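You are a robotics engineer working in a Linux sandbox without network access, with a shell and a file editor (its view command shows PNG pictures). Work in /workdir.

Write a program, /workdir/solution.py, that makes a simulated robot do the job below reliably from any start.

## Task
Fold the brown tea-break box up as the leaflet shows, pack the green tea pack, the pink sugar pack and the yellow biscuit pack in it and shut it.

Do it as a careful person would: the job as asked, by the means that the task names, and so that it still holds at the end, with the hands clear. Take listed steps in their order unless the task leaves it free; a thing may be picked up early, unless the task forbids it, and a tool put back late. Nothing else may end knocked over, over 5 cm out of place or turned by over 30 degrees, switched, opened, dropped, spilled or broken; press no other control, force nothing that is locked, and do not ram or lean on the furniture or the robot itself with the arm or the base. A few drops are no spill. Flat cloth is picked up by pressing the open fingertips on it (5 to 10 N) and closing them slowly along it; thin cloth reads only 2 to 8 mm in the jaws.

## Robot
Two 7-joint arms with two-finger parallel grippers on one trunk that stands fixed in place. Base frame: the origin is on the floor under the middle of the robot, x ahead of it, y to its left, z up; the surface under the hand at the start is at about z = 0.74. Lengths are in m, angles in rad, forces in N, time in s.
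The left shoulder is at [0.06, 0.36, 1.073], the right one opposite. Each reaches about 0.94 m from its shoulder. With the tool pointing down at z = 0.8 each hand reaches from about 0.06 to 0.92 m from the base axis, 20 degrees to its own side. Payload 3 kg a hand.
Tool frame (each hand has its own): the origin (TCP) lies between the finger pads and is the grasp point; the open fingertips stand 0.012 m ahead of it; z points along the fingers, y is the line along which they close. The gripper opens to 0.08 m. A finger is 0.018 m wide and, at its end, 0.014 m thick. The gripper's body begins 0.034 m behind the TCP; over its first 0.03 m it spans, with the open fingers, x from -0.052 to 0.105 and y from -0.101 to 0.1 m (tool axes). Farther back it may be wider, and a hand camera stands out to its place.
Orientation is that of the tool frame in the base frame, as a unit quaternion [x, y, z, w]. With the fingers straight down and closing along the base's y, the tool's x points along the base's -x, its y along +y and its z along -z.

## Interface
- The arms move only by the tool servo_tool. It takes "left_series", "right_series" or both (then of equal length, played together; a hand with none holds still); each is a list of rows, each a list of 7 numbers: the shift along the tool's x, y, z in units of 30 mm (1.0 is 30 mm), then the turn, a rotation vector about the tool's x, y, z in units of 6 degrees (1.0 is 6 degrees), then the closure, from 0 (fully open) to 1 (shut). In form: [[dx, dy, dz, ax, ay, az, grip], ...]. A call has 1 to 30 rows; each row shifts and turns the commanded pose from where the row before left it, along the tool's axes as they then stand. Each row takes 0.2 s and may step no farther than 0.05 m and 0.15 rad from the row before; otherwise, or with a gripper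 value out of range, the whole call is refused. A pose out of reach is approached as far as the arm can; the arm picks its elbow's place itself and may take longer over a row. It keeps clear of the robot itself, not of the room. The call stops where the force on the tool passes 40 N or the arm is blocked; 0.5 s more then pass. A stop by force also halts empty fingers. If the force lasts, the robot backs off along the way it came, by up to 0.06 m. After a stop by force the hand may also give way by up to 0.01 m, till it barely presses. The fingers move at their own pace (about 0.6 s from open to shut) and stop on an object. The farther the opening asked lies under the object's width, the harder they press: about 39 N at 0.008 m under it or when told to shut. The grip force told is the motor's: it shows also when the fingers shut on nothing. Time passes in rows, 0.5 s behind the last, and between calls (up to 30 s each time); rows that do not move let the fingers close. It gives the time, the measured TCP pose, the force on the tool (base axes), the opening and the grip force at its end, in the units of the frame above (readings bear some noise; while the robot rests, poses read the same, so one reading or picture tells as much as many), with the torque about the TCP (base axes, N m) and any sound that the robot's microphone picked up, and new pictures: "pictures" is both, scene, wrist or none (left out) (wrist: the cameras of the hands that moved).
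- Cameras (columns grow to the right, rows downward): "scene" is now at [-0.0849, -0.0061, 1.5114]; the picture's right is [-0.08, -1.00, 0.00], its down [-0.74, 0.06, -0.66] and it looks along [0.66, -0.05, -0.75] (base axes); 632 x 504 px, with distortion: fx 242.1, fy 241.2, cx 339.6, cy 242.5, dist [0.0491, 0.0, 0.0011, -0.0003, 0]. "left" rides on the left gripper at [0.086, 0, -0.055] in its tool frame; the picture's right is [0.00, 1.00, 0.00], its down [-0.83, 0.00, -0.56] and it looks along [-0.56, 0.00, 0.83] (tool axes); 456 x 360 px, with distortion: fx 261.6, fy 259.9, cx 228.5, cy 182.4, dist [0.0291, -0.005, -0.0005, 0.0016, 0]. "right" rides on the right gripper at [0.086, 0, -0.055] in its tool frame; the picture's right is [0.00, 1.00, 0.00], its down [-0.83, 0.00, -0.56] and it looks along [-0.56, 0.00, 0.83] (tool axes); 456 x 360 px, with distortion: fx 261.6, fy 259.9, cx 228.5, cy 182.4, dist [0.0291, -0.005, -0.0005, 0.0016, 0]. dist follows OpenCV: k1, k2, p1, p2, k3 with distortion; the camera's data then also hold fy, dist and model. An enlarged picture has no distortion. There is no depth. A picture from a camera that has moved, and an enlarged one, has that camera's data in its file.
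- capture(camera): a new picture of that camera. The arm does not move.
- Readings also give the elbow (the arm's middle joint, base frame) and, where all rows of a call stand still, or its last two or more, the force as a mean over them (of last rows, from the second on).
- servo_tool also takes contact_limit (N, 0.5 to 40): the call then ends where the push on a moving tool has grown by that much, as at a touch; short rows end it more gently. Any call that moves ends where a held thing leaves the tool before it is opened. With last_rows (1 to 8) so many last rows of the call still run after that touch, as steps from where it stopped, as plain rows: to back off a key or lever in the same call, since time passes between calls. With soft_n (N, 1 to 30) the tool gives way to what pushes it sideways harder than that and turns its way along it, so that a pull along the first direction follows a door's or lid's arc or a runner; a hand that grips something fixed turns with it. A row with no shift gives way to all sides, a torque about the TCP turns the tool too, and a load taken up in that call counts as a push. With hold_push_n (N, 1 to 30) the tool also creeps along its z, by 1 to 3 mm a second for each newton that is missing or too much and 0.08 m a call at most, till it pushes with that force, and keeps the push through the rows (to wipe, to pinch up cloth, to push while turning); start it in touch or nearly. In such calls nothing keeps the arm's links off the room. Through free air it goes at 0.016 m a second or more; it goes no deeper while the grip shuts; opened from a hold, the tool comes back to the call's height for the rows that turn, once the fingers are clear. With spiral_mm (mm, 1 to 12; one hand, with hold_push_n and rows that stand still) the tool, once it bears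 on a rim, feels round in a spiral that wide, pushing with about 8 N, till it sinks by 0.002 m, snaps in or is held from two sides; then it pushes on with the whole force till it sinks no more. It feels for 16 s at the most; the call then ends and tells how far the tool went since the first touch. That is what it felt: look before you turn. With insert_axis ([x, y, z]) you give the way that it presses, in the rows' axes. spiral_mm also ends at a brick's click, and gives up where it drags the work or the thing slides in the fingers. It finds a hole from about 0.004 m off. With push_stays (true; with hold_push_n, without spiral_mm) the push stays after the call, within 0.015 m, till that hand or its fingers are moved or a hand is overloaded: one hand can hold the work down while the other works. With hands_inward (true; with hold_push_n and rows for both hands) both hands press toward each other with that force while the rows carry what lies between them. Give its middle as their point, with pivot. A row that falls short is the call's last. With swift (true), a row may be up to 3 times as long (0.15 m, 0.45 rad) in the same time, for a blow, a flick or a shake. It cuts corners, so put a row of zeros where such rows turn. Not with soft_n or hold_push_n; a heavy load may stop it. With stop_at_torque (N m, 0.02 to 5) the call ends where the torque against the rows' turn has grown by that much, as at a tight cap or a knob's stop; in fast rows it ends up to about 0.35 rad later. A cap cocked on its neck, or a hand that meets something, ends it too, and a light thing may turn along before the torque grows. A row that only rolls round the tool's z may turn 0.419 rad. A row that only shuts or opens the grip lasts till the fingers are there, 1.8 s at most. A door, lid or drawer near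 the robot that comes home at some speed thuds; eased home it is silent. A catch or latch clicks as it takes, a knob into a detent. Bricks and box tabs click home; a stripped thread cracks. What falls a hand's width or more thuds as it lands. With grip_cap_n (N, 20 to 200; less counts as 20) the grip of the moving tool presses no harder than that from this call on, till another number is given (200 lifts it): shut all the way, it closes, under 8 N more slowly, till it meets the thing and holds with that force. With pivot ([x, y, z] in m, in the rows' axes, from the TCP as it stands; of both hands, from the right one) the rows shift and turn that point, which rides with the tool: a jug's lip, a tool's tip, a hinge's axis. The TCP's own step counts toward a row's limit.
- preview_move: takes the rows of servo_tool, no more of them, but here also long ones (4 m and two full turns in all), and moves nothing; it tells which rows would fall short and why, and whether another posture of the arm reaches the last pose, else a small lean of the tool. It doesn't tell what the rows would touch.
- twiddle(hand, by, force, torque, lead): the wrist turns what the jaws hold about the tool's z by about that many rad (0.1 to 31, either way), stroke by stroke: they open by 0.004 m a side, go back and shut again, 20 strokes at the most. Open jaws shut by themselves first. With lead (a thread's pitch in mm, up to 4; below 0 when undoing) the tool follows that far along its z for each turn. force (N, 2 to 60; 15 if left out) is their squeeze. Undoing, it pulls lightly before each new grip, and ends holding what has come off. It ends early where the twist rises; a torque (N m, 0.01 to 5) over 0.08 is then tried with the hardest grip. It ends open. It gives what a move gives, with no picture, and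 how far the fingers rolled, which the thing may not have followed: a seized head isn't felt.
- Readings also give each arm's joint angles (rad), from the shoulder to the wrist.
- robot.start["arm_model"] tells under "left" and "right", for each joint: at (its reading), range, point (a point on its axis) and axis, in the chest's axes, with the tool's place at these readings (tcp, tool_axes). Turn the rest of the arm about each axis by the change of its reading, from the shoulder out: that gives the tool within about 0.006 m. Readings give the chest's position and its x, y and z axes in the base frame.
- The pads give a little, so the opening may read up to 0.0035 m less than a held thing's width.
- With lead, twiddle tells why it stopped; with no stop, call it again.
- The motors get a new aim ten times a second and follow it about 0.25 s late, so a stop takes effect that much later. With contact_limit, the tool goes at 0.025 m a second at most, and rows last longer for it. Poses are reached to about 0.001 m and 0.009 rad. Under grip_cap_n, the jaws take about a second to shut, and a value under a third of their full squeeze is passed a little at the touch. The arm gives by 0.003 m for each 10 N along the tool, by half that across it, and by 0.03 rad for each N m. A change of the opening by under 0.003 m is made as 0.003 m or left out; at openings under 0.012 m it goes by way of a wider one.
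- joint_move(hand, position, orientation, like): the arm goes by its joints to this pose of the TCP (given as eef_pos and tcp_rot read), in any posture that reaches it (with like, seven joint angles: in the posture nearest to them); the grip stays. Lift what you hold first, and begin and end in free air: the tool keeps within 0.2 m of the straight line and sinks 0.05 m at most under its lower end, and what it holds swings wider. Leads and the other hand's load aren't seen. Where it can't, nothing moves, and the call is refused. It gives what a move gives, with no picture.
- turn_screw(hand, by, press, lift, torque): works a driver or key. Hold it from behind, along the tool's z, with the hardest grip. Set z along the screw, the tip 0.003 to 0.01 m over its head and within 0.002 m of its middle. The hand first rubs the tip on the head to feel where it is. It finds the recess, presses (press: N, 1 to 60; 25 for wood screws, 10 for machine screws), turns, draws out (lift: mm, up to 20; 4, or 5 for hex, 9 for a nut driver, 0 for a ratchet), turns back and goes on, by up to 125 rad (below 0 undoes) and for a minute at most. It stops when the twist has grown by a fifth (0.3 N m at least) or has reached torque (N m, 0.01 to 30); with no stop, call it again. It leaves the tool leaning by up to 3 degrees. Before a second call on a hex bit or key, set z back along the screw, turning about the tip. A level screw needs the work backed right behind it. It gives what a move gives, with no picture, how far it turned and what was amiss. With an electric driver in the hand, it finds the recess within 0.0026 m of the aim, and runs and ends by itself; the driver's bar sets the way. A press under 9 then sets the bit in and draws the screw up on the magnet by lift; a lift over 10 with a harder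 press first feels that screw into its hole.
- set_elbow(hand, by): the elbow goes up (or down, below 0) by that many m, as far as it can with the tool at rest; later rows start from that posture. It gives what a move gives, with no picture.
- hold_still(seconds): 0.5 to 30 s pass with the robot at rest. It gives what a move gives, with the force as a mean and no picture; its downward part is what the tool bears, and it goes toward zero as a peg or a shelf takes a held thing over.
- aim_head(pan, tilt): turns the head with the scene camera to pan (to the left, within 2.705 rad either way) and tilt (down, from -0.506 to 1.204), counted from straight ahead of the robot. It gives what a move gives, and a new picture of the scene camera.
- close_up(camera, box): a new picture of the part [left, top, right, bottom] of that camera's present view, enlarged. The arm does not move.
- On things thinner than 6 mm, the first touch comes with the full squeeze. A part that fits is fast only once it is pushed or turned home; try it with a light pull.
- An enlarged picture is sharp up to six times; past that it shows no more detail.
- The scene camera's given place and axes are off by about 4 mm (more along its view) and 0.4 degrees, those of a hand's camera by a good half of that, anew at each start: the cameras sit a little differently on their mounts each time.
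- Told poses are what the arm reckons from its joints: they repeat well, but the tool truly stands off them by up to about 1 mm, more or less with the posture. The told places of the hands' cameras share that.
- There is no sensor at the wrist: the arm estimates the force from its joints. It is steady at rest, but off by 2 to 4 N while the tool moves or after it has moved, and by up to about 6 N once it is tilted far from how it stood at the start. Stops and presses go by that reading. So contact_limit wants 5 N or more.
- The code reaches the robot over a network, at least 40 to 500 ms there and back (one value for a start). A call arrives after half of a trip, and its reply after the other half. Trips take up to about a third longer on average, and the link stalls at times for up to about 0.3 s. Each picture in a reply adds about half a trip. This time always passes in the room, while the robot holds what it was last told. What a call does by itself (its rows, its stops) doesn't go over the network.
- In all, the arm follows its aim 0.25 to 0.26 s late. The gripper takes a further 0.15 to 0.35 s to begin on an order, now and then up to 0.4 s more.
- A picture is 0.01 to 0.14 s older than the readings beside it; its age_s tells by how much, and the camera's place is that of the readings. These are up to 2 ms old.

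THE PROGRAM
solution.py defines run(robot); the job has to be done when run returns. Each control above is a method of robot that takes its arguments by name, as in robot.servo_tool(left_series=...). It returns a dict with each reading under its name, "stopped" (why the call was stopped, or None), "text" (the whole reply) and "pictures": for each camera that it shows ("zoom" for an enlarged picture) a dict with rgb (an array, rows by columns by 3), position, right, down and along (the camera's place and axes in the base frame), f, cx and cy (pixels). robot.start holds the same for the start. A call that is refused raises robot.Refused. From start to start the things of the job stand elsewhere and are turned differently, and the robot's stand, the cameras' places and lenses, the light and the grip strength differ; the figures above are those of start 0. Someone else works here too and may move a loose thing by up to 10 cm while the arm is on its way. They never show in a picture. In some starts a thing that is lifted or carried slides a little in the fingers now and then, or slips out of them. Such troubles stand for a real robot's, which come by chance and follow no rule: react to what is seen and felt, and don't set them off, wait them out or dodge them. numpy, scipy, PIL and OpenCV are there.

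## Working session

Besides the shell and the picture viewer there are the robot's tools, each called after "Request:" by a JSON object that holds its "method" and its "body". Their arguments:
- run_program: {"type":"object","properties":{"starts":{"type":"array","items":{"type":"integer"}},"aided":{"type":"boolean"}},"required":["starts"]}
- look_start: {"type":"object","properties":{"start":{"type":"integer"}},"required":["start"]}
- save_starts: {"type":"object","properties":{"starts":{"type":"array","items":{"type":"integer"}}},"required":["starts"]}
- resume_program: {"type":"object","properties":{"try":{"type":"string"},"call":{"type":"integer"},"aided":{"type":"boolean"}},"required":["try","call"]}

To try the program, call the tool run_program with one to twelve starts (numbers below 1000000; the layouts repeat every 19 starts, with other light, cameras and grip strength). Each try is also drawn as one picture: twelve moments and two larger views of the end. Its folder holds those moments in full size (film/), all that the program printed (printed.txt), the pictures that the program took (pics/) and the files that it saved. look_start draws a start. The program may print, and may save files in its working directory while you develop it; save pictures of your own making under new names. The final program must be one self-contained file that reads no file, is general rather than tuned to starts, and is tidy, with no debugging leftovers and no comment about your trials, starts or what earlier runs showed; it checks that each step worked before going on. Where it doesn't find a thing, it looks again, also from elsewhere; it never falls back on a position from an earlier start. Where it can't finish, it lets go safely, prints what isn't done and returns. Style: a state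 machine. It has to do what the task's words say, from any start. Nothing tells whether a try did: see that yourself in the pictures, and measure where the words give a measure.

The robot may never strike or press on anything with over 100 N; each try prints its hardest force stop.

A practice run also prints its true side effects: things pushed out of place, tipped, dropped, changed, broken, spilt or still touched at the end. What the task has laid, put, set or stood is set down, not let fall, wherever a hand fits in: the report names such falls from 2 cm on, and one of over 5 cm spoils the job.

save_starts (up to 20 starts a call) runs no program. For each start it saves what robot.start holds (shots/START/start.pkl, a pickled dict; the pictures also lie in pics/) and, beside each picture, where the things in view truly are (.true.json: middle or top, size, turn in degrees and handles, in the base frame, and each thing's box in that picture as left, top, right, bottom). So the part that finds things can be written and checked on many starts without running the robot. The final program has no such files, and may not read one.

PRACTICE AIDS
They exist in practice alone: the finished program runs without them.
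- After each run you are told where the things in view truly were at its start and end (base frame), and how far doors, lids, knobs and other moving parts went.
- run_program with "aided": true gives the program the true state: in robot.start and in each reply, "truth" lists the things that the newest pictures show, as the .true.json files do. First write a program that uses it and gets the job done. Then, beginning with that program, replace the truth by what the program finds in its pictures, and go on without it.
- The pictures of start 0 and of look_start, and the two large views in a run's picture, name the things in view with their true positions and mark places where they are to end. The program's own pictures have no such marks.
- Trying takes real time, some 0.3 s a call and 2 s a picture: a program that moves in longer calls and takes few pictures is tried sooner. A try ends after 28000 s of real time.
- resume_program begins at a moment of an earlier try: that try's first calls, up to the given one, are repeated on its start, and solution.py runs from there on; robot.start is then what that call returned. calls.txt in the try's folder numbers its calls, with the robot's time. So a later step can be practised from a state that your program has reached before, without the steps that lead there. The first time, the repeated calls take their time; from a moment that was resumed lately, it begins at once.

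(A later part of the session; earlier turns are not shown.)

```bash
cd /workdir; cat parts/c_arms.py; cat parts/d_poses.py
```

```text
# ------------------------------------------------------------------------------------ moving

DOWN = tool_axes(-EZ, -EX)
ROW_TIME, MOST_ROWS = 0.2, 30


def swing_and_roll(side, rot):
    """Tool axes as a lean from upright (a rotation vector) and the camera's turn outward."""
    axis = np.cross(-EZ, rot[:, 2])
    swing = axis / (np.linalg.norm(axis) + 1e-12) * heading(-rot[2, 2], np.linalg.norm(axis))
    camera = Rotation.from_rotvec(-swing, degrees=True).apply(rot[:, 0])
    return np.append(swing, wrap(heading(-camera[0], -side * camera[1]), middle=60))


def between(side, start, goal, share):
    """A pose part of the way to a goal; the wrist rolls the way that stays within its range."""
    a, b = swing_and_roll(side, start.rot), swing_and_roll(side, goal.rot)
    *swing, roll = a + (b - a) * share
    rot = Rotation.from_rotvec(swing, degrees=True).as_matrix() @ turn(EZ, side * roll) @ DOWN
    return Pose(start.pos + (goal.pos - start.pos) * share, rot, goal.gap)


def fill_in(side, start, waypoints, speed, spin):
    """One pose for each row of a move along the waypoints."""
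    poses = []
    for goal in waypoints:
        rots = [between(side, start, goal, share).rot for share in np.linspace(0, 1, 5)]
        angle = 4 * np.degrees(max(np.linalg.norm(turn_between(a, b)) for a, b in zip(rots, rots[1:])))
        seconds = max(np.linalg.norm(goal.pos - start.pos) / speed, angle / spin)
        count = max(goal.rows, int(np.ceil(seconds / ROW_TIME - 1e-6)))
        poses += [between(side, start, goal, (i + 1) / count) for i in range(count)]
        start = goal
    return poses


def rows_along(start, poses):
    rows = []
    for pose in poses:
        shift = start.rot.T @ (pose.pos - start.pos) / 30
        rotation = np.degrees(turn_between(start.rot, pose.rot)) / 6
        rows.append([*map(float, shift), *map(float, rotation), float(np.clip(1 - pose.gap / 80, 0, 1))])
        start = pose
    return rows


class Stopped(Trouble):
    """A move ended early."""


class Arms:
    """Both arms, with the poses they were last told to hold."""

    def __init__(self, robot):
        self.robot, self.reading, self.sounds = robot, robot.start, []
        self.aim = {side: self.pose(side) for side in HAND}

    def call(self, control, **arguments):
        reply = getattr(self.robot, control)(**arguments)
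        if "left_eef_pos" in reply:
            self.reading = reply
        if reply.get("heard"):
            self.sounds.append(str(reply["heard"]))
        return reply

    def read(self, side, name):
        return np.array(self.reading[f"{HAND[side]}_{name}"], float)

    def gap(self, side):
        return float(self.read(side, "finger_gap")) * 1000

    def force(self, side):
        return self.read(side, "wrist_force")

    def pose(self, side):
        rot = Rotation.from_quat(self.read(side, "tcp_rot")).as_matrix()
        return Pose(self.read(side, "eef_pos") * 1000, rot, self.gap(side))

    def lag(self, side):
        """How far the hand is from its aim: a distance and an angle."""
        pose, aim = self.pose(side), self.aim[side]
        return (np.linalg.norm(pose.pos - aim.pos),
                np.degrees(np.linalg.norm(turn_between(pose.rot, aim.rot))))

    def take_pose_as_aim(self, side):
        self.aim[side] = self.pose(side)._replace(gap=self.aim[side].gap)

    def wait(self, seconds):
        self.call("hold_still", seconds=seconds)

    def queues(self, paths, speed, spin):
        queues = {side: fill_in(side, self.aim[side], path, speed, spin) for side, path in paths.items()}
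        length = max(map(len, queues.values()))
        return {side: queue + queue[-1:] * (length - len(queue)) for side, queue in queues.items()}

    def series(self, queues):
        return {f"{HAND[side]}_series": rows_along(self.aim[side], queue) for side, queue in queues.items()}

    def move(self, paths, speed=220, spin=40, loose=False, **options):
        """Lead one hand or both along their waypoints (mm/s, degrees/s).

        loose: what lies between the fingers is meant to slide out of them.
        """
        queues = self.queues(paths, speed, spin)
        while left := max(map(len, queues.values())):
            count = -(-left // -(-left // MOST_ROWS))
            batch = {side: queue[:count] for side, queue in queues.items()}
            stopped = self.call("servo_tool", **self.series(batch), **options)["stopped"]
            self.aim.update({side: poses[-1] for side, poses in batch.items()})
            distance, angle = np.max([self.lag(side) for side in batch], axis=0)
            if stopped or distance > 14 or angle > 7:
                for side, poses in batch.items():
                    self.take_pose_as_aim(side)
                    count = 1 + np.argmin([np.linalg.norm(pose.pos - self.aim[side].pos) for pose in poses])
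                if not (loose and "left the tool" in (stopped or "")):
                    raise Stopped(stopped or f"an arm fell short by {distance:.0f} mm, {angle:.0f} degrees")
            queues = {side: queue[count:] for side, queue in queues.items()}

    def go(self, side, *waypoints, **options):
        self.move({side: waypoints}, **options)

    def arrive(self, paths, **options):
        """A move that ends in free air, made good where an arm did not follow exactly."""
        self.move(paths, **options)
        for side, path in paths.items():
            if np.any(self.lag(side) > vec(2.0, 1.2)):
                self.wait(0.5)
            if np.any(self.lag(side) > vec(2.0, 1.2)):
                self.take_pose_as_aim(side)
                self.go(side, path[-1], speed=50)

    def feel(self, side, pose, force):
        """Go slowly toward a pose; tell whether something was touched on the way."""
        try:
            self.go(side, pose, speed=25, contact_limit=force)
        except Stopped:
            return True
        return False

    def can_follow(self, stages):
        """Whether the arms reach a list of {side: pose} in turn and keep clear of each other."""
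        rows, poses = {side: [] for side in stages[0]}, dict(self.aim)
        for stage in stages:
            halves = 2 if any(abs(swing_and_roll(side, pose.rot) - swing_and_roll(side, poses[side].rot))[3] > 120
                              for side, pose in stage.items()) else 1
            for side in rows:
                goal = stage.get(side, poses[side])
                rows[side] += [between(side, poses[side], goal, (i + 1) / halves) for i in range(halves)]
                poses[side] = goal
        return "fall short" not in self.call("preview_move", **self.series(rows))["text"]


class Eyes:
    """The three cameras, with what is known of how they sit on their mounts."""

    def __init__(self, arms):
        self.arms = arms
        self.mounts = {camera: np.zeros(6) for camera in ("scene", *HAND.values())}
        self.wide = View("scene", arms.reading["pictures"]["scene"], self.mounts)

    def close_up(self, points):
        """An enlarged view, by the scene camera, of the part of the room that holds the points."""
        pixels = self.wide.project(np.array(points))[0]
        size = vec(self.wide.width, self.wide.height) - 1
        half = size * min((np.ptp(pixels, axis=0) / size).max(), 1) / 2
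        middle = np.clip((pixels.min(axis=0) + pixels.max(axis=0)) / 2, half, size - half)
        box = [int(v) for v in (*(middle - half), *(middle + half))]
        return View("scene", self.arms.call("close_up", camera="scene", box=box)["pictures"]["zoom"], self.mounts)

    def around(self, centre, radius):
        return self.close_up([centre + radius * vec(cos(a), sin(a), 0) for a in range(0, 360, 45)])

    def whole_table(self):
        return self.close_up([(x, y, TABLE_HEIGHT) for x in (230, 950) for y in (-600, 480)])

    def from_hand(self, side):
        camera = HAND[side]
        return View(camera, self.arms.call("capture", camera=camera)["pictures"][camera], self.mounts)


# ------------------------------------------------------------------------------------ poses at the box

OPEN = 80.0
BASE_DEPTH, FRONT_REACH = 118.0, 180.4  # from the back crease to the front crease and to the front edge

# A grip on the front wall: the hand, the place along X, the camera's side, the lean toward it.
Grip = namedtuple("Grip", "side x camera lean reach", defaults=(46.5,))
# Two fingertips on the back wall: the place along X, the camera's side along Y, the lean toward Y.
Pin = namedtuple("Pin", "x camera lean")


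def parked(side, z):
    return Pose(vec(450, -side * 400, z + 240), DOWN, OPEN)


def aside(box, side, y=-59):
    """Beside the box, with the camera outward."""
    return box.pose((side * 215, y, 115), leaning(side * EX, 15), side * EX, OPEN)


def abreast(box, side):
    """Beside the box, with the camera toward the front."""
    return box.pose((side * 230, -40, 115), -EZ, -EY, OPEN)


def on_back_wall(box, pin, z):
    return box.pose((pin.x, 97, z), leaning(EY, pin.lean), pin.camera * EY, OPEN, (9 * pin.camera, 0, 12))


def on_flap(box, side, z):
    return box.pose((side * 222, 0, z), leaning(side * EX, 15), side * EX, OPEN, (9, 0, 12))


def on_rim(box, side, z, x=56, y=-60):
    return box.pose((side * x, y, z), leaning(-EY, 10), -EY, 60)


def at_front_edge(box, grip, angle, bite, lean, gap=OPEN, depth=0):
    """The front pad against the blank's front edge, with the base raised about the back crease."""
    reach = FRONT_REACH - bite
    return box.pose((grip.x, 59 - reach * cos(angle), reach * sin(angle)), leaning(-EY, lean),
                    grip.camera * EX, gap, (0, grip.camera * gap / 2, 12 - depth))


def on_front_wall(box, grip, angle, gap=0, base=0, hand=None):
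    """The jaws round the front wall at an angle; base: how far the base is raised."""
    fold, tilt = turn(-EX, angle - 90), turn(-EX, (hand or angle) - 90)
    crease = vec(grip.x, 59 - BASE_DEPTH * cos(base), CARD / 2 + BASE_DEPTH * sin(base))
    camera = grip.camera * EX
    return box.pose(crease + fold @ EZ * grip.reach, tilt @ leaning(camera, grip.lean), tilt @ camera,
                    gap, (0, 0, 0))


def behind_lid(box, side, angle, bite, under=0):
    """The shut fingers against the far edge of a wing, with the lid raised about the back crease."""
    normal, edge = unit([side * 0.34, 0.94, 0]), unit([side * 0.94, -0.34, 0])
    x, reach = np.interp(angle, [40, 70], [106, 120]), np.interp(angle, [40, 50, 90], [164, 162.5, 145])
    point = vec(side * x, 59 + reach * cos(angle) + 1.5 * sin(angle), max(1 + reach * sin(angle) - under, 2))
    return box.pose(point - bite * normal, leaning(edge, 22), edge, 0, (9, side * 14, 12))


def on_back(box, side, angle, reach):
    """The shut fingers on the outside of the back wall or lid, folded far over the base."""
    point = (side * 75, 59 + reach * cos(angle) + 1.5 * sin(angle), 1.5 + reach * sin(angle) - 1.5 * cos(angle))
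    return box.pose(point, leaning(side * EX, 10), side * EX, 0, (0, side * 14, 12))


def behind_ear(box, side, y, z=30, x=128):
    return box.pose((side * x, y, z), leaning(side * EX, 30), side * EX, 0, (0, side * 14, 12))


def inner_finger(box, side, point, gap, across, lean=0, swing=0):
    """The jaws across the side wall; the point lies on the inner fingertip, across from its pad."""
    front = turn(EZ, side * swing) @ -EY
    return box.pose(point, leaning(front, lean), front, gap, (0, side * (gap / 2 + across), 12))


# For each ear: its angle, the fingertip's distance from the ear's crease and from the wall's crease,
# and the hand's lean and swing.  The ears are bent far past square, since they spring back.
EAR_STROKES = {
    "front ear": [(-34, 46, 90, 10, 0), (-34, 46, 34, 10, 0), (-15, 42, 34, 10, 0), (15, 38, 34, 8, 0),
                  (45, 38, 34, 5, 0), (75, 38, 34, 0, 0), (100, 38, 34, 0, 0), (120, 38, 34, 0, 0),
                  (131, 40, 34, 0, 0)],
    "back ear": [(-10, 84, 56, 33, 36), (-10, 78, 38, 33, 36), (-8, 60, 38, 33, 36), (4, 52, 38, 33, 26),
                 (22, 48, 37, 33, 12), (45, 44, 36, 34, 0), (70, 41, 36, 35, 0), (100, 40, 36, 36, 4),
                 (126, 40, 36, 36, 8), (139, 46, 36, 36, 10)]}


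def ear_stroke(box, side, ear, wall):
    end = 1 if ear == "back ear" else -1
    up, inward = vec(0, end * cos(wall), sin(wall)), vec(0, -end * sin(wall), cos(wall))
    return [inner_finger(box, side, vec(side * (100 + out * cos(angle)), end * 59, CARD / 2)
                         + up * height + inward * out * sin(angle), OPEN, 7, lean, swing)
            for angle, out, height, lean, swing in EAR_STROKES[ear]]


def at_wing(box, side, x, y, gap, z=136):
    """The hand from the side, closing along Y; the point is the inner corner of the front pad."""
    return box.pose((side * x, y, z), leaning(side * EX, 52), side * EX, gap, (-9, side * gap / 2, 12))


def on_lid(angle, reach, out=CARD / 2):
    """Y and Z of a point on the outside of the lid, which stands an angle above shut."""
    return vec(59 - reach * cos(angle) + out * sin(angle), 64.5 + reach * sin(angle) + out * cos(angle))


def on_tuck(lid, slant, reach, out=CARD / 2):
    """Y and Z of a point on the outside of the tuck flap, which slants forward from upright."""
    return on_lid(lid, 114.5, 0) + reach * vec(-sin(slant), cos(slant)) + out * vec(cos(slant), sin(slant))


def over_lid(box, side, point, tilt, gap, x, lean=0, spot=(0, 0)):
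    """The hand above the lid, closing along Y, with its wrist tilted toward the front.

    spot: what is put at the point, as the front (-1) or back (1) pad and a place along the tool's z.
    """
    return box.pose((side * x, *point), turn(EX, tilt) @ leaning(side * EX, lean), side * EX, gap,
                    (0, -side * spot[0] * gap / 2, spot[1]))


def astride(box, side, front, back):
    """The two fingertips at two points (Y and Z)."""
    span = back - vec(*front)
    return over_lid(box, side, back, heading(*span), min(OPEN, np.linalg.norm(span)), 35, spot=(1, 12))


def pinching_lid(box, side, lid):
    """One fingertip on the lid and one on the tuck flap, which is bent under it."""
    return astride(box, side, on_tuck(lid, 204 - lid, 42), on_lid(lid, 55))


def pack_grip(side, place, z, gap):
    """The jaws across a pack, with the fingertips z above the table."""
    roll = wrap(side * (place.yaw - 180), middle=30, period=180)
    rot = turn(EZ, side * roll) @ DOWN
    return Pose(place.world((0, 0, z)) + rot @ vec(8, 0, -12), rot, gap)


def drag_places(start, goal, farthest=np.inf, shape=None):
    """Places that lead the box from one to another, turning about the blank's middle.

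    A flat shape is drawn back wherever it would reach past x = farthest.
    """
    swing, middle = wrap(goal.yaw - start.yaw), vec(0, 50, 0)
    a, b = start.world(middle), goal.world(middle)
    places = []
    for share in np.linspace(0, 1, 2 + int(max(abs(swing) / 10, np.linalg.norm(b - a) / 40))):
        yaw = start.yaw + swing * share
        x, y, z = a + (b - a) * share - turn(EZ, yaw) @ middle
        if shape and share:
            outlines = panel_outlines(dict(shape, x=x, y=y, yaw=yaw))
            x -= max(np.concatenate(outlines)[:, 0].max() - farthest, 0)
        places.append(Place(x, y, yaw, z))
    return places


def lifting_options(box):
    """Ways to pin the blank with one hand and lift its front edge with the other, likeliest first."""
    options = []
    for side, x, camera, (pin_camera, lean) in product(HAND, (-45, 45), (-1, 1), ((-1, 32), (1, 16), (1, 4))):
        grip, pin = Grip(side, x, camera, 0), Pin(-20 * np.sign(x), pin_camera, lean)
        lifter, holder = at_front_edge(box, grip, 20, 0, 20).backed(200), on_back_wall(box, pin, 0).backed(200)
        rolls = vec(swing_and_roll(side, lifter.rot)[3], swing_and_roll(-side, holder.rot)[3])
        apart = side * (holder.pos[1] - lifter.pos[1])
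        cramped = sum(max(390 - np.linalg.norm(pose.pos[:2] - (60, -hand * 360)), 0)
                      for hand, pose in ((side, lifter), (-side, holder)))
        if np.all(abs(rolls - 60) < 135):
            options.append((apart + 3 * lean - 2 * cramped - 0.4 * abs(rolls - 60).sum(), grip, pin))
    return [option[1:] for option in sorted(options, reverse=True)]


def lifting_stages(box, grip, pin):
    """The poses that decide whether the arms can raise the front wall this way."""
    side, holding = grip.side, on_back_wall(box, pin, 0)
    return [{side: at_front_edge(box, grip, 0, -6, 3).raised(70), -side: holding.raised(70)},
            {side: at_front_edge(box, grip, 0, -15, 3), -side: holding},
            {side: at_front_edge(box, grip, 9, -20, 22, depth=20)},
            {side: at_front_edge(box, grip, 34, 8, 15)},
            {side: at_front_edge(box, grip, 42, 8, 22, 0, 25)},
            {-side: holding.raised(70)},
            {-side: parked(-side, box.origin[2])},
            {side: on_front_wall(box, grip, 90)},
            {side: on_front_wall(box, grip, 123)},
            {side: on_front_wall(box, grip, 73)}]


def dragging_options(places, wall):
    """Grips for sliding the box along places: the grip, the hand's angle, how many places it reaches."""
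    options = []
    for side, camera, least in product(HAND, (-1, 1), (55, 78)):
        grip = Grip(side, side * 45, camera, 0)
        pose = on_front_wall(places[0], grip, 90)
        rolls = swing_and_roll(side, pose.rot)[3] + side * (vec(*(p.yaw for p in places)) - places[0].yaw)
        count = np.argmax(np.append(abs(rolls - 60) > 128, True))
        for part_way in {count, count // 2} - {0, 1}:
            rank = (part_way, -least, -side * pose.pos[1] - abs(rolls[0] - 60))
            options.append((rank, grip, max(wall, least), part_way))
    return [option[1:] for option in sorted(options, reverse=True)]


class Room:
    """How far each spot of the table is from a set of outlines."""
    CELL, CORNER, CELLS = 4.0, vec(100, -800), (250, 400)

    def __init__(self, outlines):
        free = np.ones(self.CELLS, np.uint8)
        for points in outlines:
            cv2.fillConvexPoly(free, cv2.convexHull(self.cells(points)[:, ::-1].copy()), 0)
        self.distance = cv2.distanceTransform(free, cv2.DIST_L2, 3) * self.CELL

    def cells(self, points):
        return np.int32(np.clip((points[:, :2] - self.CORNER) / self.CELL + 0.5, 0, vec(*self.CELLS) - 1))

    def clearance(self, points):
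        return self.distance[tuple(self.cells(points).T)].min()


def pack_points(name, place, fingers=0):
    """Points that cover a pack on the table and, if wanted, a strip for the fingers at each side."""
    length, width, _ = PACKS[name]
    points = [(x, y, 0) for x in np.linspace(-length, length, 9) / 2 for y in np.linspace(-width, width, 5) / 2]
    return place.world(points + [(x, y * (width / 2 + fingers), 0) for x in (-20, 0, 20) for y in (-1, 1)])


def parking_spot(name, place, room, others, area):
    """The nearest place on the same side of the table where a pack is out of the way, or None."""
    side, spots = 1 if place.origin[1] < 0 else -1, []
    for x, y, yaw in product(range(380, 800, 10), range(190, 460, 10), (0, 90, place.yaw)):
        spot = Place(x, -side * y, yaw, place.origin[2])
        spots.append((np.linalg.norm(spot.origin - place.origin) + abs(wrap(yaw - place.yaw, 0, 180)) / 2, x, y, spot))
    for *_, spot in sorted(spots, key=lambda entry: entry[0]):
        points = pack_points(name, spot)
        on_table = (points[:, :2] > area[0] + (15, 60)).all() and (points[:, :2] < area[1] - 8).all()
        if on_table and room.clearance(points) > 16 and others.clearance(pack_points(name, spot, 32)) > 30:
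            return spot
    return None
```

```bash
cd /workdir; sed -n 1,340p parts/e_job.py
```

```text
# ------------------------------------------------------------------------------------ the job

class State(Enum):
    SURVEY = "find the blank and the packs"
    CLEAR_TABLE = "make room for folding"
    FRONT_WALL = "fold the front wall up"
    PLACE_BLANK = "turn the blank square"
    BACK_WALL = "fold the back wall up"
    EARS = "fold the four ears in"
    SIDE_WALLS = "roll the side walls over the ears till they click"
    PACK = "lay the three packs in the box"
    WINGS = "fold the lid's wings and tuck flap"
    SHUT = "shut the lid"
    DONE = "done"


class Moved(Trouble):
    """A thing is no longer where it was seen."""


MOUNT_SPREAD = {"scene": (4, 4, 6, 0.4, 0.4, 0.4), "left": (2.4,) * 3 + (0.24,) * 3,
                "right": (2.4,) * 3 + (0.24,) * 3}
# How each pack goes in, side by side: X on the way down and at the release, the hand's tilt toward X,
# and the fingertips' height at the pick and at the release.  The second one pushes the first home.
Slot = namedtuple("Slot", "down_x final_x tilt pick_z final_z")
SLOTS = {"pink": Slot(-42, -49, 12, 6, 17), "yellow": Slot(8, -14, 0, 9, 23), "green": Slot(46, 46, -12, 6, 17)}
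CARRY_Z = 36


class Job:
    """What is known about the things, and one method for each state, which gives the next state."""

    def __init__(self, robot):
        self.arms = Arms(robot)
        self.eyes = Eyes(self.arms)
        self.shape, self.area, self.packs = None, None, {}
        self.grip, self.held_at, self.pins, self.carrier = None, None, set(), None
        self.locked, self.packed = set(), set()

    @property
    def box(self):
        return place_of(self.shape)

    @property
    def table(self):
        return self.shape["z"] if self.shape else TABLE_HEIGHT

    def work_place(self, y=0.0, room=215):
        """A place square to the robot that leaves this much room behind the base's middle."""
        return Place(min(530, self.area[1, 0] - room), y, -90, self.table)

    def flat_place(self):
        return self.work_place(room=312)

    # ---- looking

    def box_views(self, hands=(), margin=35):
        points = np.concatenate(panel_outlines(self.shape))
        shifts = margin * vec((1, 1, 0), (1, -1, 0), (-1, 1, 0), (-1, -1, 0))
        scene = self.eyes.close_up((points[:, None] + shifts).reshape(-1, 3))
        return [scene] + [self.eyes.from_hand(side) for side in hands]

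    def fit(self, views, shape, unsure):
        for crease, angles in unsure.items():
            shape = search_crease(views, shape, crease, angles)
        spread = {crease: 5.0 if shape[crease] or crease in unsure else 1.0 for crease in FLAT}
        return fit_box(views, shape, dict(x=8, y=8, yaw=3, **spread))

    def look(self, hands=(), unsure=None, share=0.55):
        """Measure the box anew.  unsure: for creases that may stand anyhow, the angles to try."""
        for lost in (False, True):
            views = self.box_views(hands, margin=130 if lost else 35)
            shape = search_box(views[0], self.shape, 120, 40) if lost else self.shape
            fit = self.fit(views, shape, unsure or {})
            found, sought = sum(fit.support.values())
            if found > share * sought and max(fit.doubt["x"], fit.doubt["y"], 2 * fit.doubt["yaw"]) < 1:
                self.shape = fit.shape
                return views
        raise Trouble("the box is not seen clearly")

    def confirm_box(self, hands):
        """With the hands poised over the box, make sure that it has not been moved meanwhile."""
        before = self.box
        self.look(hands, share=0.3)
        if np.linalg.norm(self.box.origin - before.origin) > 5 or abs(wrap(self.box.yaw - before.yaw)) > 2:
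            raise Moved("the box was moved")
        return self.box

    def locate(self, name):
        """Find a pack on the table: where it was, anywhere, and at last with the hands' cameras."""
        def views():
            if name in self.packs:
                yield self.eyes.around(self.packs[name].origin, 180)
            self.park()
            yield self.eyes.whole_table()
            for x, roll in ((420, 0), (600, 0), (600, 120)):
                self.arms.move({side: [Pose(vec(x, -side * 300, self.table + 290),
                                            turn(EZ, side * roll) @ DOWN, OPEN)] for side in HAND})
                yield from map(self.eyes.from_hand, HAND)

        for view in views():
            if place := find_pack(view, name, self.table):
                self.packs[name] = place
                return place
        raise Trouble(f"the {name} pack is not found")

    # ---- holding and letting go

    def park(self, *sides):
        """Take the hands up and out of the way, outward first so that they pass clear of the box."""
        paths = {}
        for side in sides or HAND:
            aim, goal = self.arms.aim[side], parked(side, self.table)
            if np.linalg.norm(aim.pos - goal.pos) > 5:
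                outside = vec(aim.pos[0], -side * max(-side * aim.pos[1], 320), max(aim.pos[2], goal.pos[2] - 60))
                paths[side] = [aim._replace(pos=outside, rows=1), goal]
        if paths:
            self.arms.move(paths)

    def pin(self, side, pose_at, top, force):
        """Press with the fingertips on something whose top is at a height."""
        self.pins.add(side)
        self.arms.go(side, pose_at(top + 13))
        self.arms.go(side, pose_at(top + 3.5), speed=40)
        before = self.arms.force(side)[2]
        self.arms.go(side, pose_at(top).pushing(force), speed=12)
        if self.arms.force(side)[2] - before < 0.35 * -force[2]:
            raise Trouble("the fingertips do not bear on the card")

    def unpin(self, side, height=70):
        aim = self.arms.aim[side].lasting(1)
        self.arms.go(side, aim.raised(12), speed=25)
        self.arms.go(side, aim.raised(height))
        self.pins.discard(side)

    def holding(self, angle=None, gap=0):
        return on_front_wall(self.held_at, self.grip, angle or self.shape["front"], gap)

    def take_front(self, grip, angle):
        """Grip the front wall, coming from the front where the wall is locked upright."""
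        box = self.box
        over = on_front_wall(box, grip, angle, 50).backed(50)
        way = [aside(box, grip.side, -115), over.moved(box.way(0, -56))] if self.locked else [over.raised(60)]
        self.arms.arrive({grip.side: way + [over]})
        box = self.confirm_box([grip.side])
        self.arms.go(grip.side, on_front_wall(box, grip, angle, 50), speed=80)
        self.grip, self.held_at, self.shape["front"] = grip, box, angle
        self.arms.go(grip.side, self.holding().lasting(6))
        if not 1.2 < self.arms.gap(grip.side) < 7:
            raise Trouble("the front wall is not between the fingers")

    def drag(self, places, angle):
        """Slide the box over the table by its front wall, and set it down."""
        side = self.grip.side
        self.arms.go(side, *(on_front_wall(place, self.grip, angle).raised(1) for place in places),
                     speed=90, spin=22)
        self.held_at = place = places[-1]
        self.shape.update(x=place.origin[0], y=place.origin[1], yaw=wrap(place.yaw), front=angle)
        self.seat()

    def seat(self):
        """Lower the gripped wall till the base bears on the table; that tells where it is gripped."""
        side = self.grip.side
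        if self.arms.gap(side) < 1.2 or not self.arms.feel(side, self.holding().raised(-16), 6):
            raise Trouble("the front wall has slipped from the fingers")
        height = self.held_at.local(self.arms.pose(side).pos)[2] - CARD / 2
        self.grip = self.grip._replace(reach=height / sin(self.shape["front"]))

    def release_front(self):
        side, box = self.grip.side, self.held_at
        self.arms.go(side, self.holding(), speed=30, loose=True)
        free = self.holding(gap=40).lasting(4)
        over = free.backed(50).lasting(1)
        way = [over.moved(box.way(0, -56)), aside(box, side, -115)] if self.locked else [over.raised(60)]
        self.grip = None
        self.arms.go(side, free, over, *way, loose=True)
        if not self.locked:
            self.shape["front"] = min(self.shape["front"], 72)

    def hold_box(self, side, y, x=68, lean=10):
        """With one hand, bring the box to the work place and hold it down there by its front wall."""
        if self.grip and self.grip.side == side:
            return
        if self.grip:
            self.release_front()
        self.park()
        self.look(unsure={} if self.locked else {"front": range(50, 95, 5)})
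        grip, goal = Grip(side, side * x, side, lean), self.work_place(y)
        angles = [90] if self.locked else [max(self.shape["front"], least) for least in (55, 72, 80, 88)]
        reachable = (angle for angle in angles
                     if self.arms.can_follow([{side: on_front_wall(self.box, grip, angle).backed(d)} for d in (50, 0)]))
        self.take_front(grip, next(reachable, angles[-1]))
        self.drag(drag_places(self.held_at, goal), 90 if self.locked else 80)
        self.arms.go(side, self.holding().pushing(-22 * EZ), speed=15)

    def pick(self, name, z):
        """Grip a pack across its width and lift it; gives the hand."""
        place, width = self.locate(name), PACKS[name][1]
        side = 1 if place.origin[1] < 0 else -1
        self.park(side)
        hover = pack_grip(side, place, 65, OPEN)
        self.arms.arrive({side: [hover.raised(175), hover]})
        seen = find_pack(self.eyes.from_hand(side), name, self.table, place.origin, 200)
        if not seen or np.linalg.norm(seen.origin - place.origin) > 12 or abs(wrap(seen.yaw - place.yaw, 0, 180)) > 8:
            raise Moved(f"the {name} pack was moved")
        self.packs[name] = seen
        self.arms.go(side, pack_grip(side, seen, 32, OPEN), speed=120)
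        if self.arms.feel(side, pack_grip(side, seen, z, OPEN), 10):
            raise Moved(f"the fingers came down on the {name} pack")
        self.arms.go(side, pack_grip(side, seen, z, 0).lasting(6))
        self.carrier = side
        self.check_load(name)
        self.arms.go(side, pack_grip(side, seen, CARRY_Z, 0), speed=100)
        return side

    def check_load(self, name):
        if abs(self.arms.gap(self.carrier) - PACKS[name][1] + 1.2) > 3.5:
            raise Trouble(f"the {name} pack is not in the fingers")

    def set_down(self):
        """Lower the carried pack till it bears, and let it go."""
        side = self.carrier
        aim = self.arms.aim[side].lasting(1)
        if self.arms.gap(side) > 10:
            self.arms.feel(side, aim.raised(self.table + 14 - aim.pos[2]), 6)
        free = self.arms.aim[side].opened(min(self.arms.gap(side) + 14, OPEN))
        self.arms.go(side, free, free.backed(70).lasting(1), loose=True)
        self.carrier = None

    def let_go(self):
        """Release whatever the hands hold or press, and take them clear."""
        if self.carrier:
            self.set_down()
        for side in HAND:
            if side not in self.pins and not (self.grip and self.grip.side == side):
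                aim = self.arms.aim[side].lasting(1)
                if aim.pos[2] < self.table + 235:
                    free = aim.opened(max(aim.gap, 30))
                    self.arms.go(side, free, free.backed(90).lasting(1), speed=90, loose=True)
                self.park(side)
        for side in list(self.pins):
            self.unpin(side)
        if self.grip:
            self.release_front()
        self.park()

    # ---- the states

    def survey(self):
        """Find the blank, and learn from several views of it how the cameras sit."""
        self.arms.move({side: [parked(side, TABLE_HEIGHT)] for side in HAND})
        table = self.eyes.whole_table()
        x, y = brownest_spot(table, TABLE_HEIGHT)
        shape = search_box(table, dict(FLAT, x=x - 50, y=y, z=TABLE_HEIGHT, yaw=-90), 70, 180)
        shape = fit_box([table], shape, dict(x=20, y=20, yaw=8)).shape
        middle = place_of(shape).world((0, 60, 0))
        views = [self.eyes.around(middle, 270)]
        for ahead, roll in ((-40, 0), (40, 170)):
            self.arms.move({side: [Pose(middle + (ahead, -side * 180, 170), turn(EZ, side * roll) @ DOWN, OPEN)]
                            for side in HAND})
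            views += map(self.eyes.from_hand, HAND)
        self.arms.move({side: [parked(side, TABLE_HEIGHT)] for side in HAND})
        table = self.eyes.whole_table()
        for free in (dict(z=10), {}):
            for mount in self.eyes.mounts.values():
                mount[:] = 0
            fit = fit_box(views + [table], shape, dict(x=20, y=20, yaw=3, **free), MOUNT_SPREAD,
                          reaches=(20, 14, 8, 4, 2.5, 2.5))
            if abs(fit.shape["z"] - TABLE_HEIGHT) > 7:
                break
        found, sought = sum(fit.support.values())
        if found < 0.88 * sought:
            raise Moved("the views of the blank do not agree")
        self.shape = fit.shape
        self.packs = {name: find_pack(table, name, self.table) or self.locate(name) for name in PACKS}
        things = panel_outlines(self.shape) + [pack_corners(*pack) for pack in self.packs.items()]
        self.area = free_area(table, self.box.origin, things)
        return State.CLEAR_TABLE

    def clear_table(self):
        """Move aside the packs that lie where the blank or the fingers will pass."""
        places = drag_places(self.box, self.flat_place(), self.area[1, 0] - 15, self.shape)
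        places += [self.work_place(y, room) for y in (-50, 50) for room in (215, 312)]
        outlines = []
        for index, place in enumerate(places):
            upright = {"back": 90} if index >= len(places) - 4 else {}
            outlines += panel_outlines(dict(self.shape, x=place.origin[0], y=place.origin[1], yaw=place.yaw, **upright))
        outlines.append(self.work_place().world([(x, y, 0) for x in (-270, 270) for y in (-60, 0)]))
        room = Room(outlines)
        for name, place in self.packs.items():
            if room.clearance(pack_points(name, place)) > 8:
                continue
            others = Room([pack_corners(*pack) for pack in self.packs.items() if pack[0] != name])
            if spot := parking_spot(name, place, room, others, self.area):
                side = self.pick(name, 6)
                self.arms.go(side, pack_grip(side, spot, CARRY_Z, 0), pack_grip(side, spot, 20, 0), speed=150)
                self.check_load(name)
                self.set_down()
                self.packs[name] = spot
                self.arms.go(side, self.arms.aim[side].raised(100))
                self.park(side)
        return State.FRONT_WALL

    def front_wall(self):
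        """Raise the base by the front edge, grip the front wall and bring it down upright."""
        self.look(unsure={"back": range(0, 30, 3), "front": range(0, 80, 8)})
        if self.shape["front"] > 45:
            return State.PLACE_BLANK
        arms, box = self.arms, self.box
        ways = (way for way in lifting_options(box)[:8] if arms.can_follow(lifting_stages(box, *way)))
        grip, pin = next(ways, (None, None))
        if not grip:
            raise Trouble("the arms cannot both reach the blank")
        side = grip.side
        arms.arrive({hand: [pose] for hand, pose in lifting_stages(box, grip, pin)[0].items()})
        box = self.confirm_box(HAND)

        def edge(*arguments, **options):
            return at_front_edge(box, grip, *arguments, **options)

        self.pin(-side, lambda z: on_back_wall(box, pin, z), CARD, box.way(0, -pin.lean / 8, -28))
        rest, bite = max(self.shape["back"], 9), 0.5
        if self.shape["back"] < 6:
            arms.go(side, edge(0, -6, 3).raised(14))
            arms.go(side, edge(0, -6, 3).raised(4), speed=40)
            arms.go(side, edge(0, -6, 3).raised(-0.5), speed=12)
            idle, bite = arms.force(side), 2.2
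            for angle in (0, 0, 2, 5, 9, 14, 20, 26, 32):
                arms.go(side, edge(angle, bite, 3 + 0.4 * angle), speed=np.interp(angle, [0, 14], [12, 50]))
                push = (arms.force(side) - idle) @ box.way(0, -cos(angle), sin(angle))
                bite += np.clip((6.5 - push) / 4, -1, 1.5)
            if bite > 8:
                raise Trouble("the front edge slipped off the finger")
            arms.wait(4)
            bite -= 2.5
            arms.go(side, edge(24, bite, 16), edge(17, bite - 3, 18), edge(12, -15, 20), speed=80)
        arms.go(side, edge(rest + 3, -15, 20), edge(rest, -11, 20, depth=20), speed=80)
        arms.go(side, edge(rest, bite, 20, depth=20), speed=30)
```

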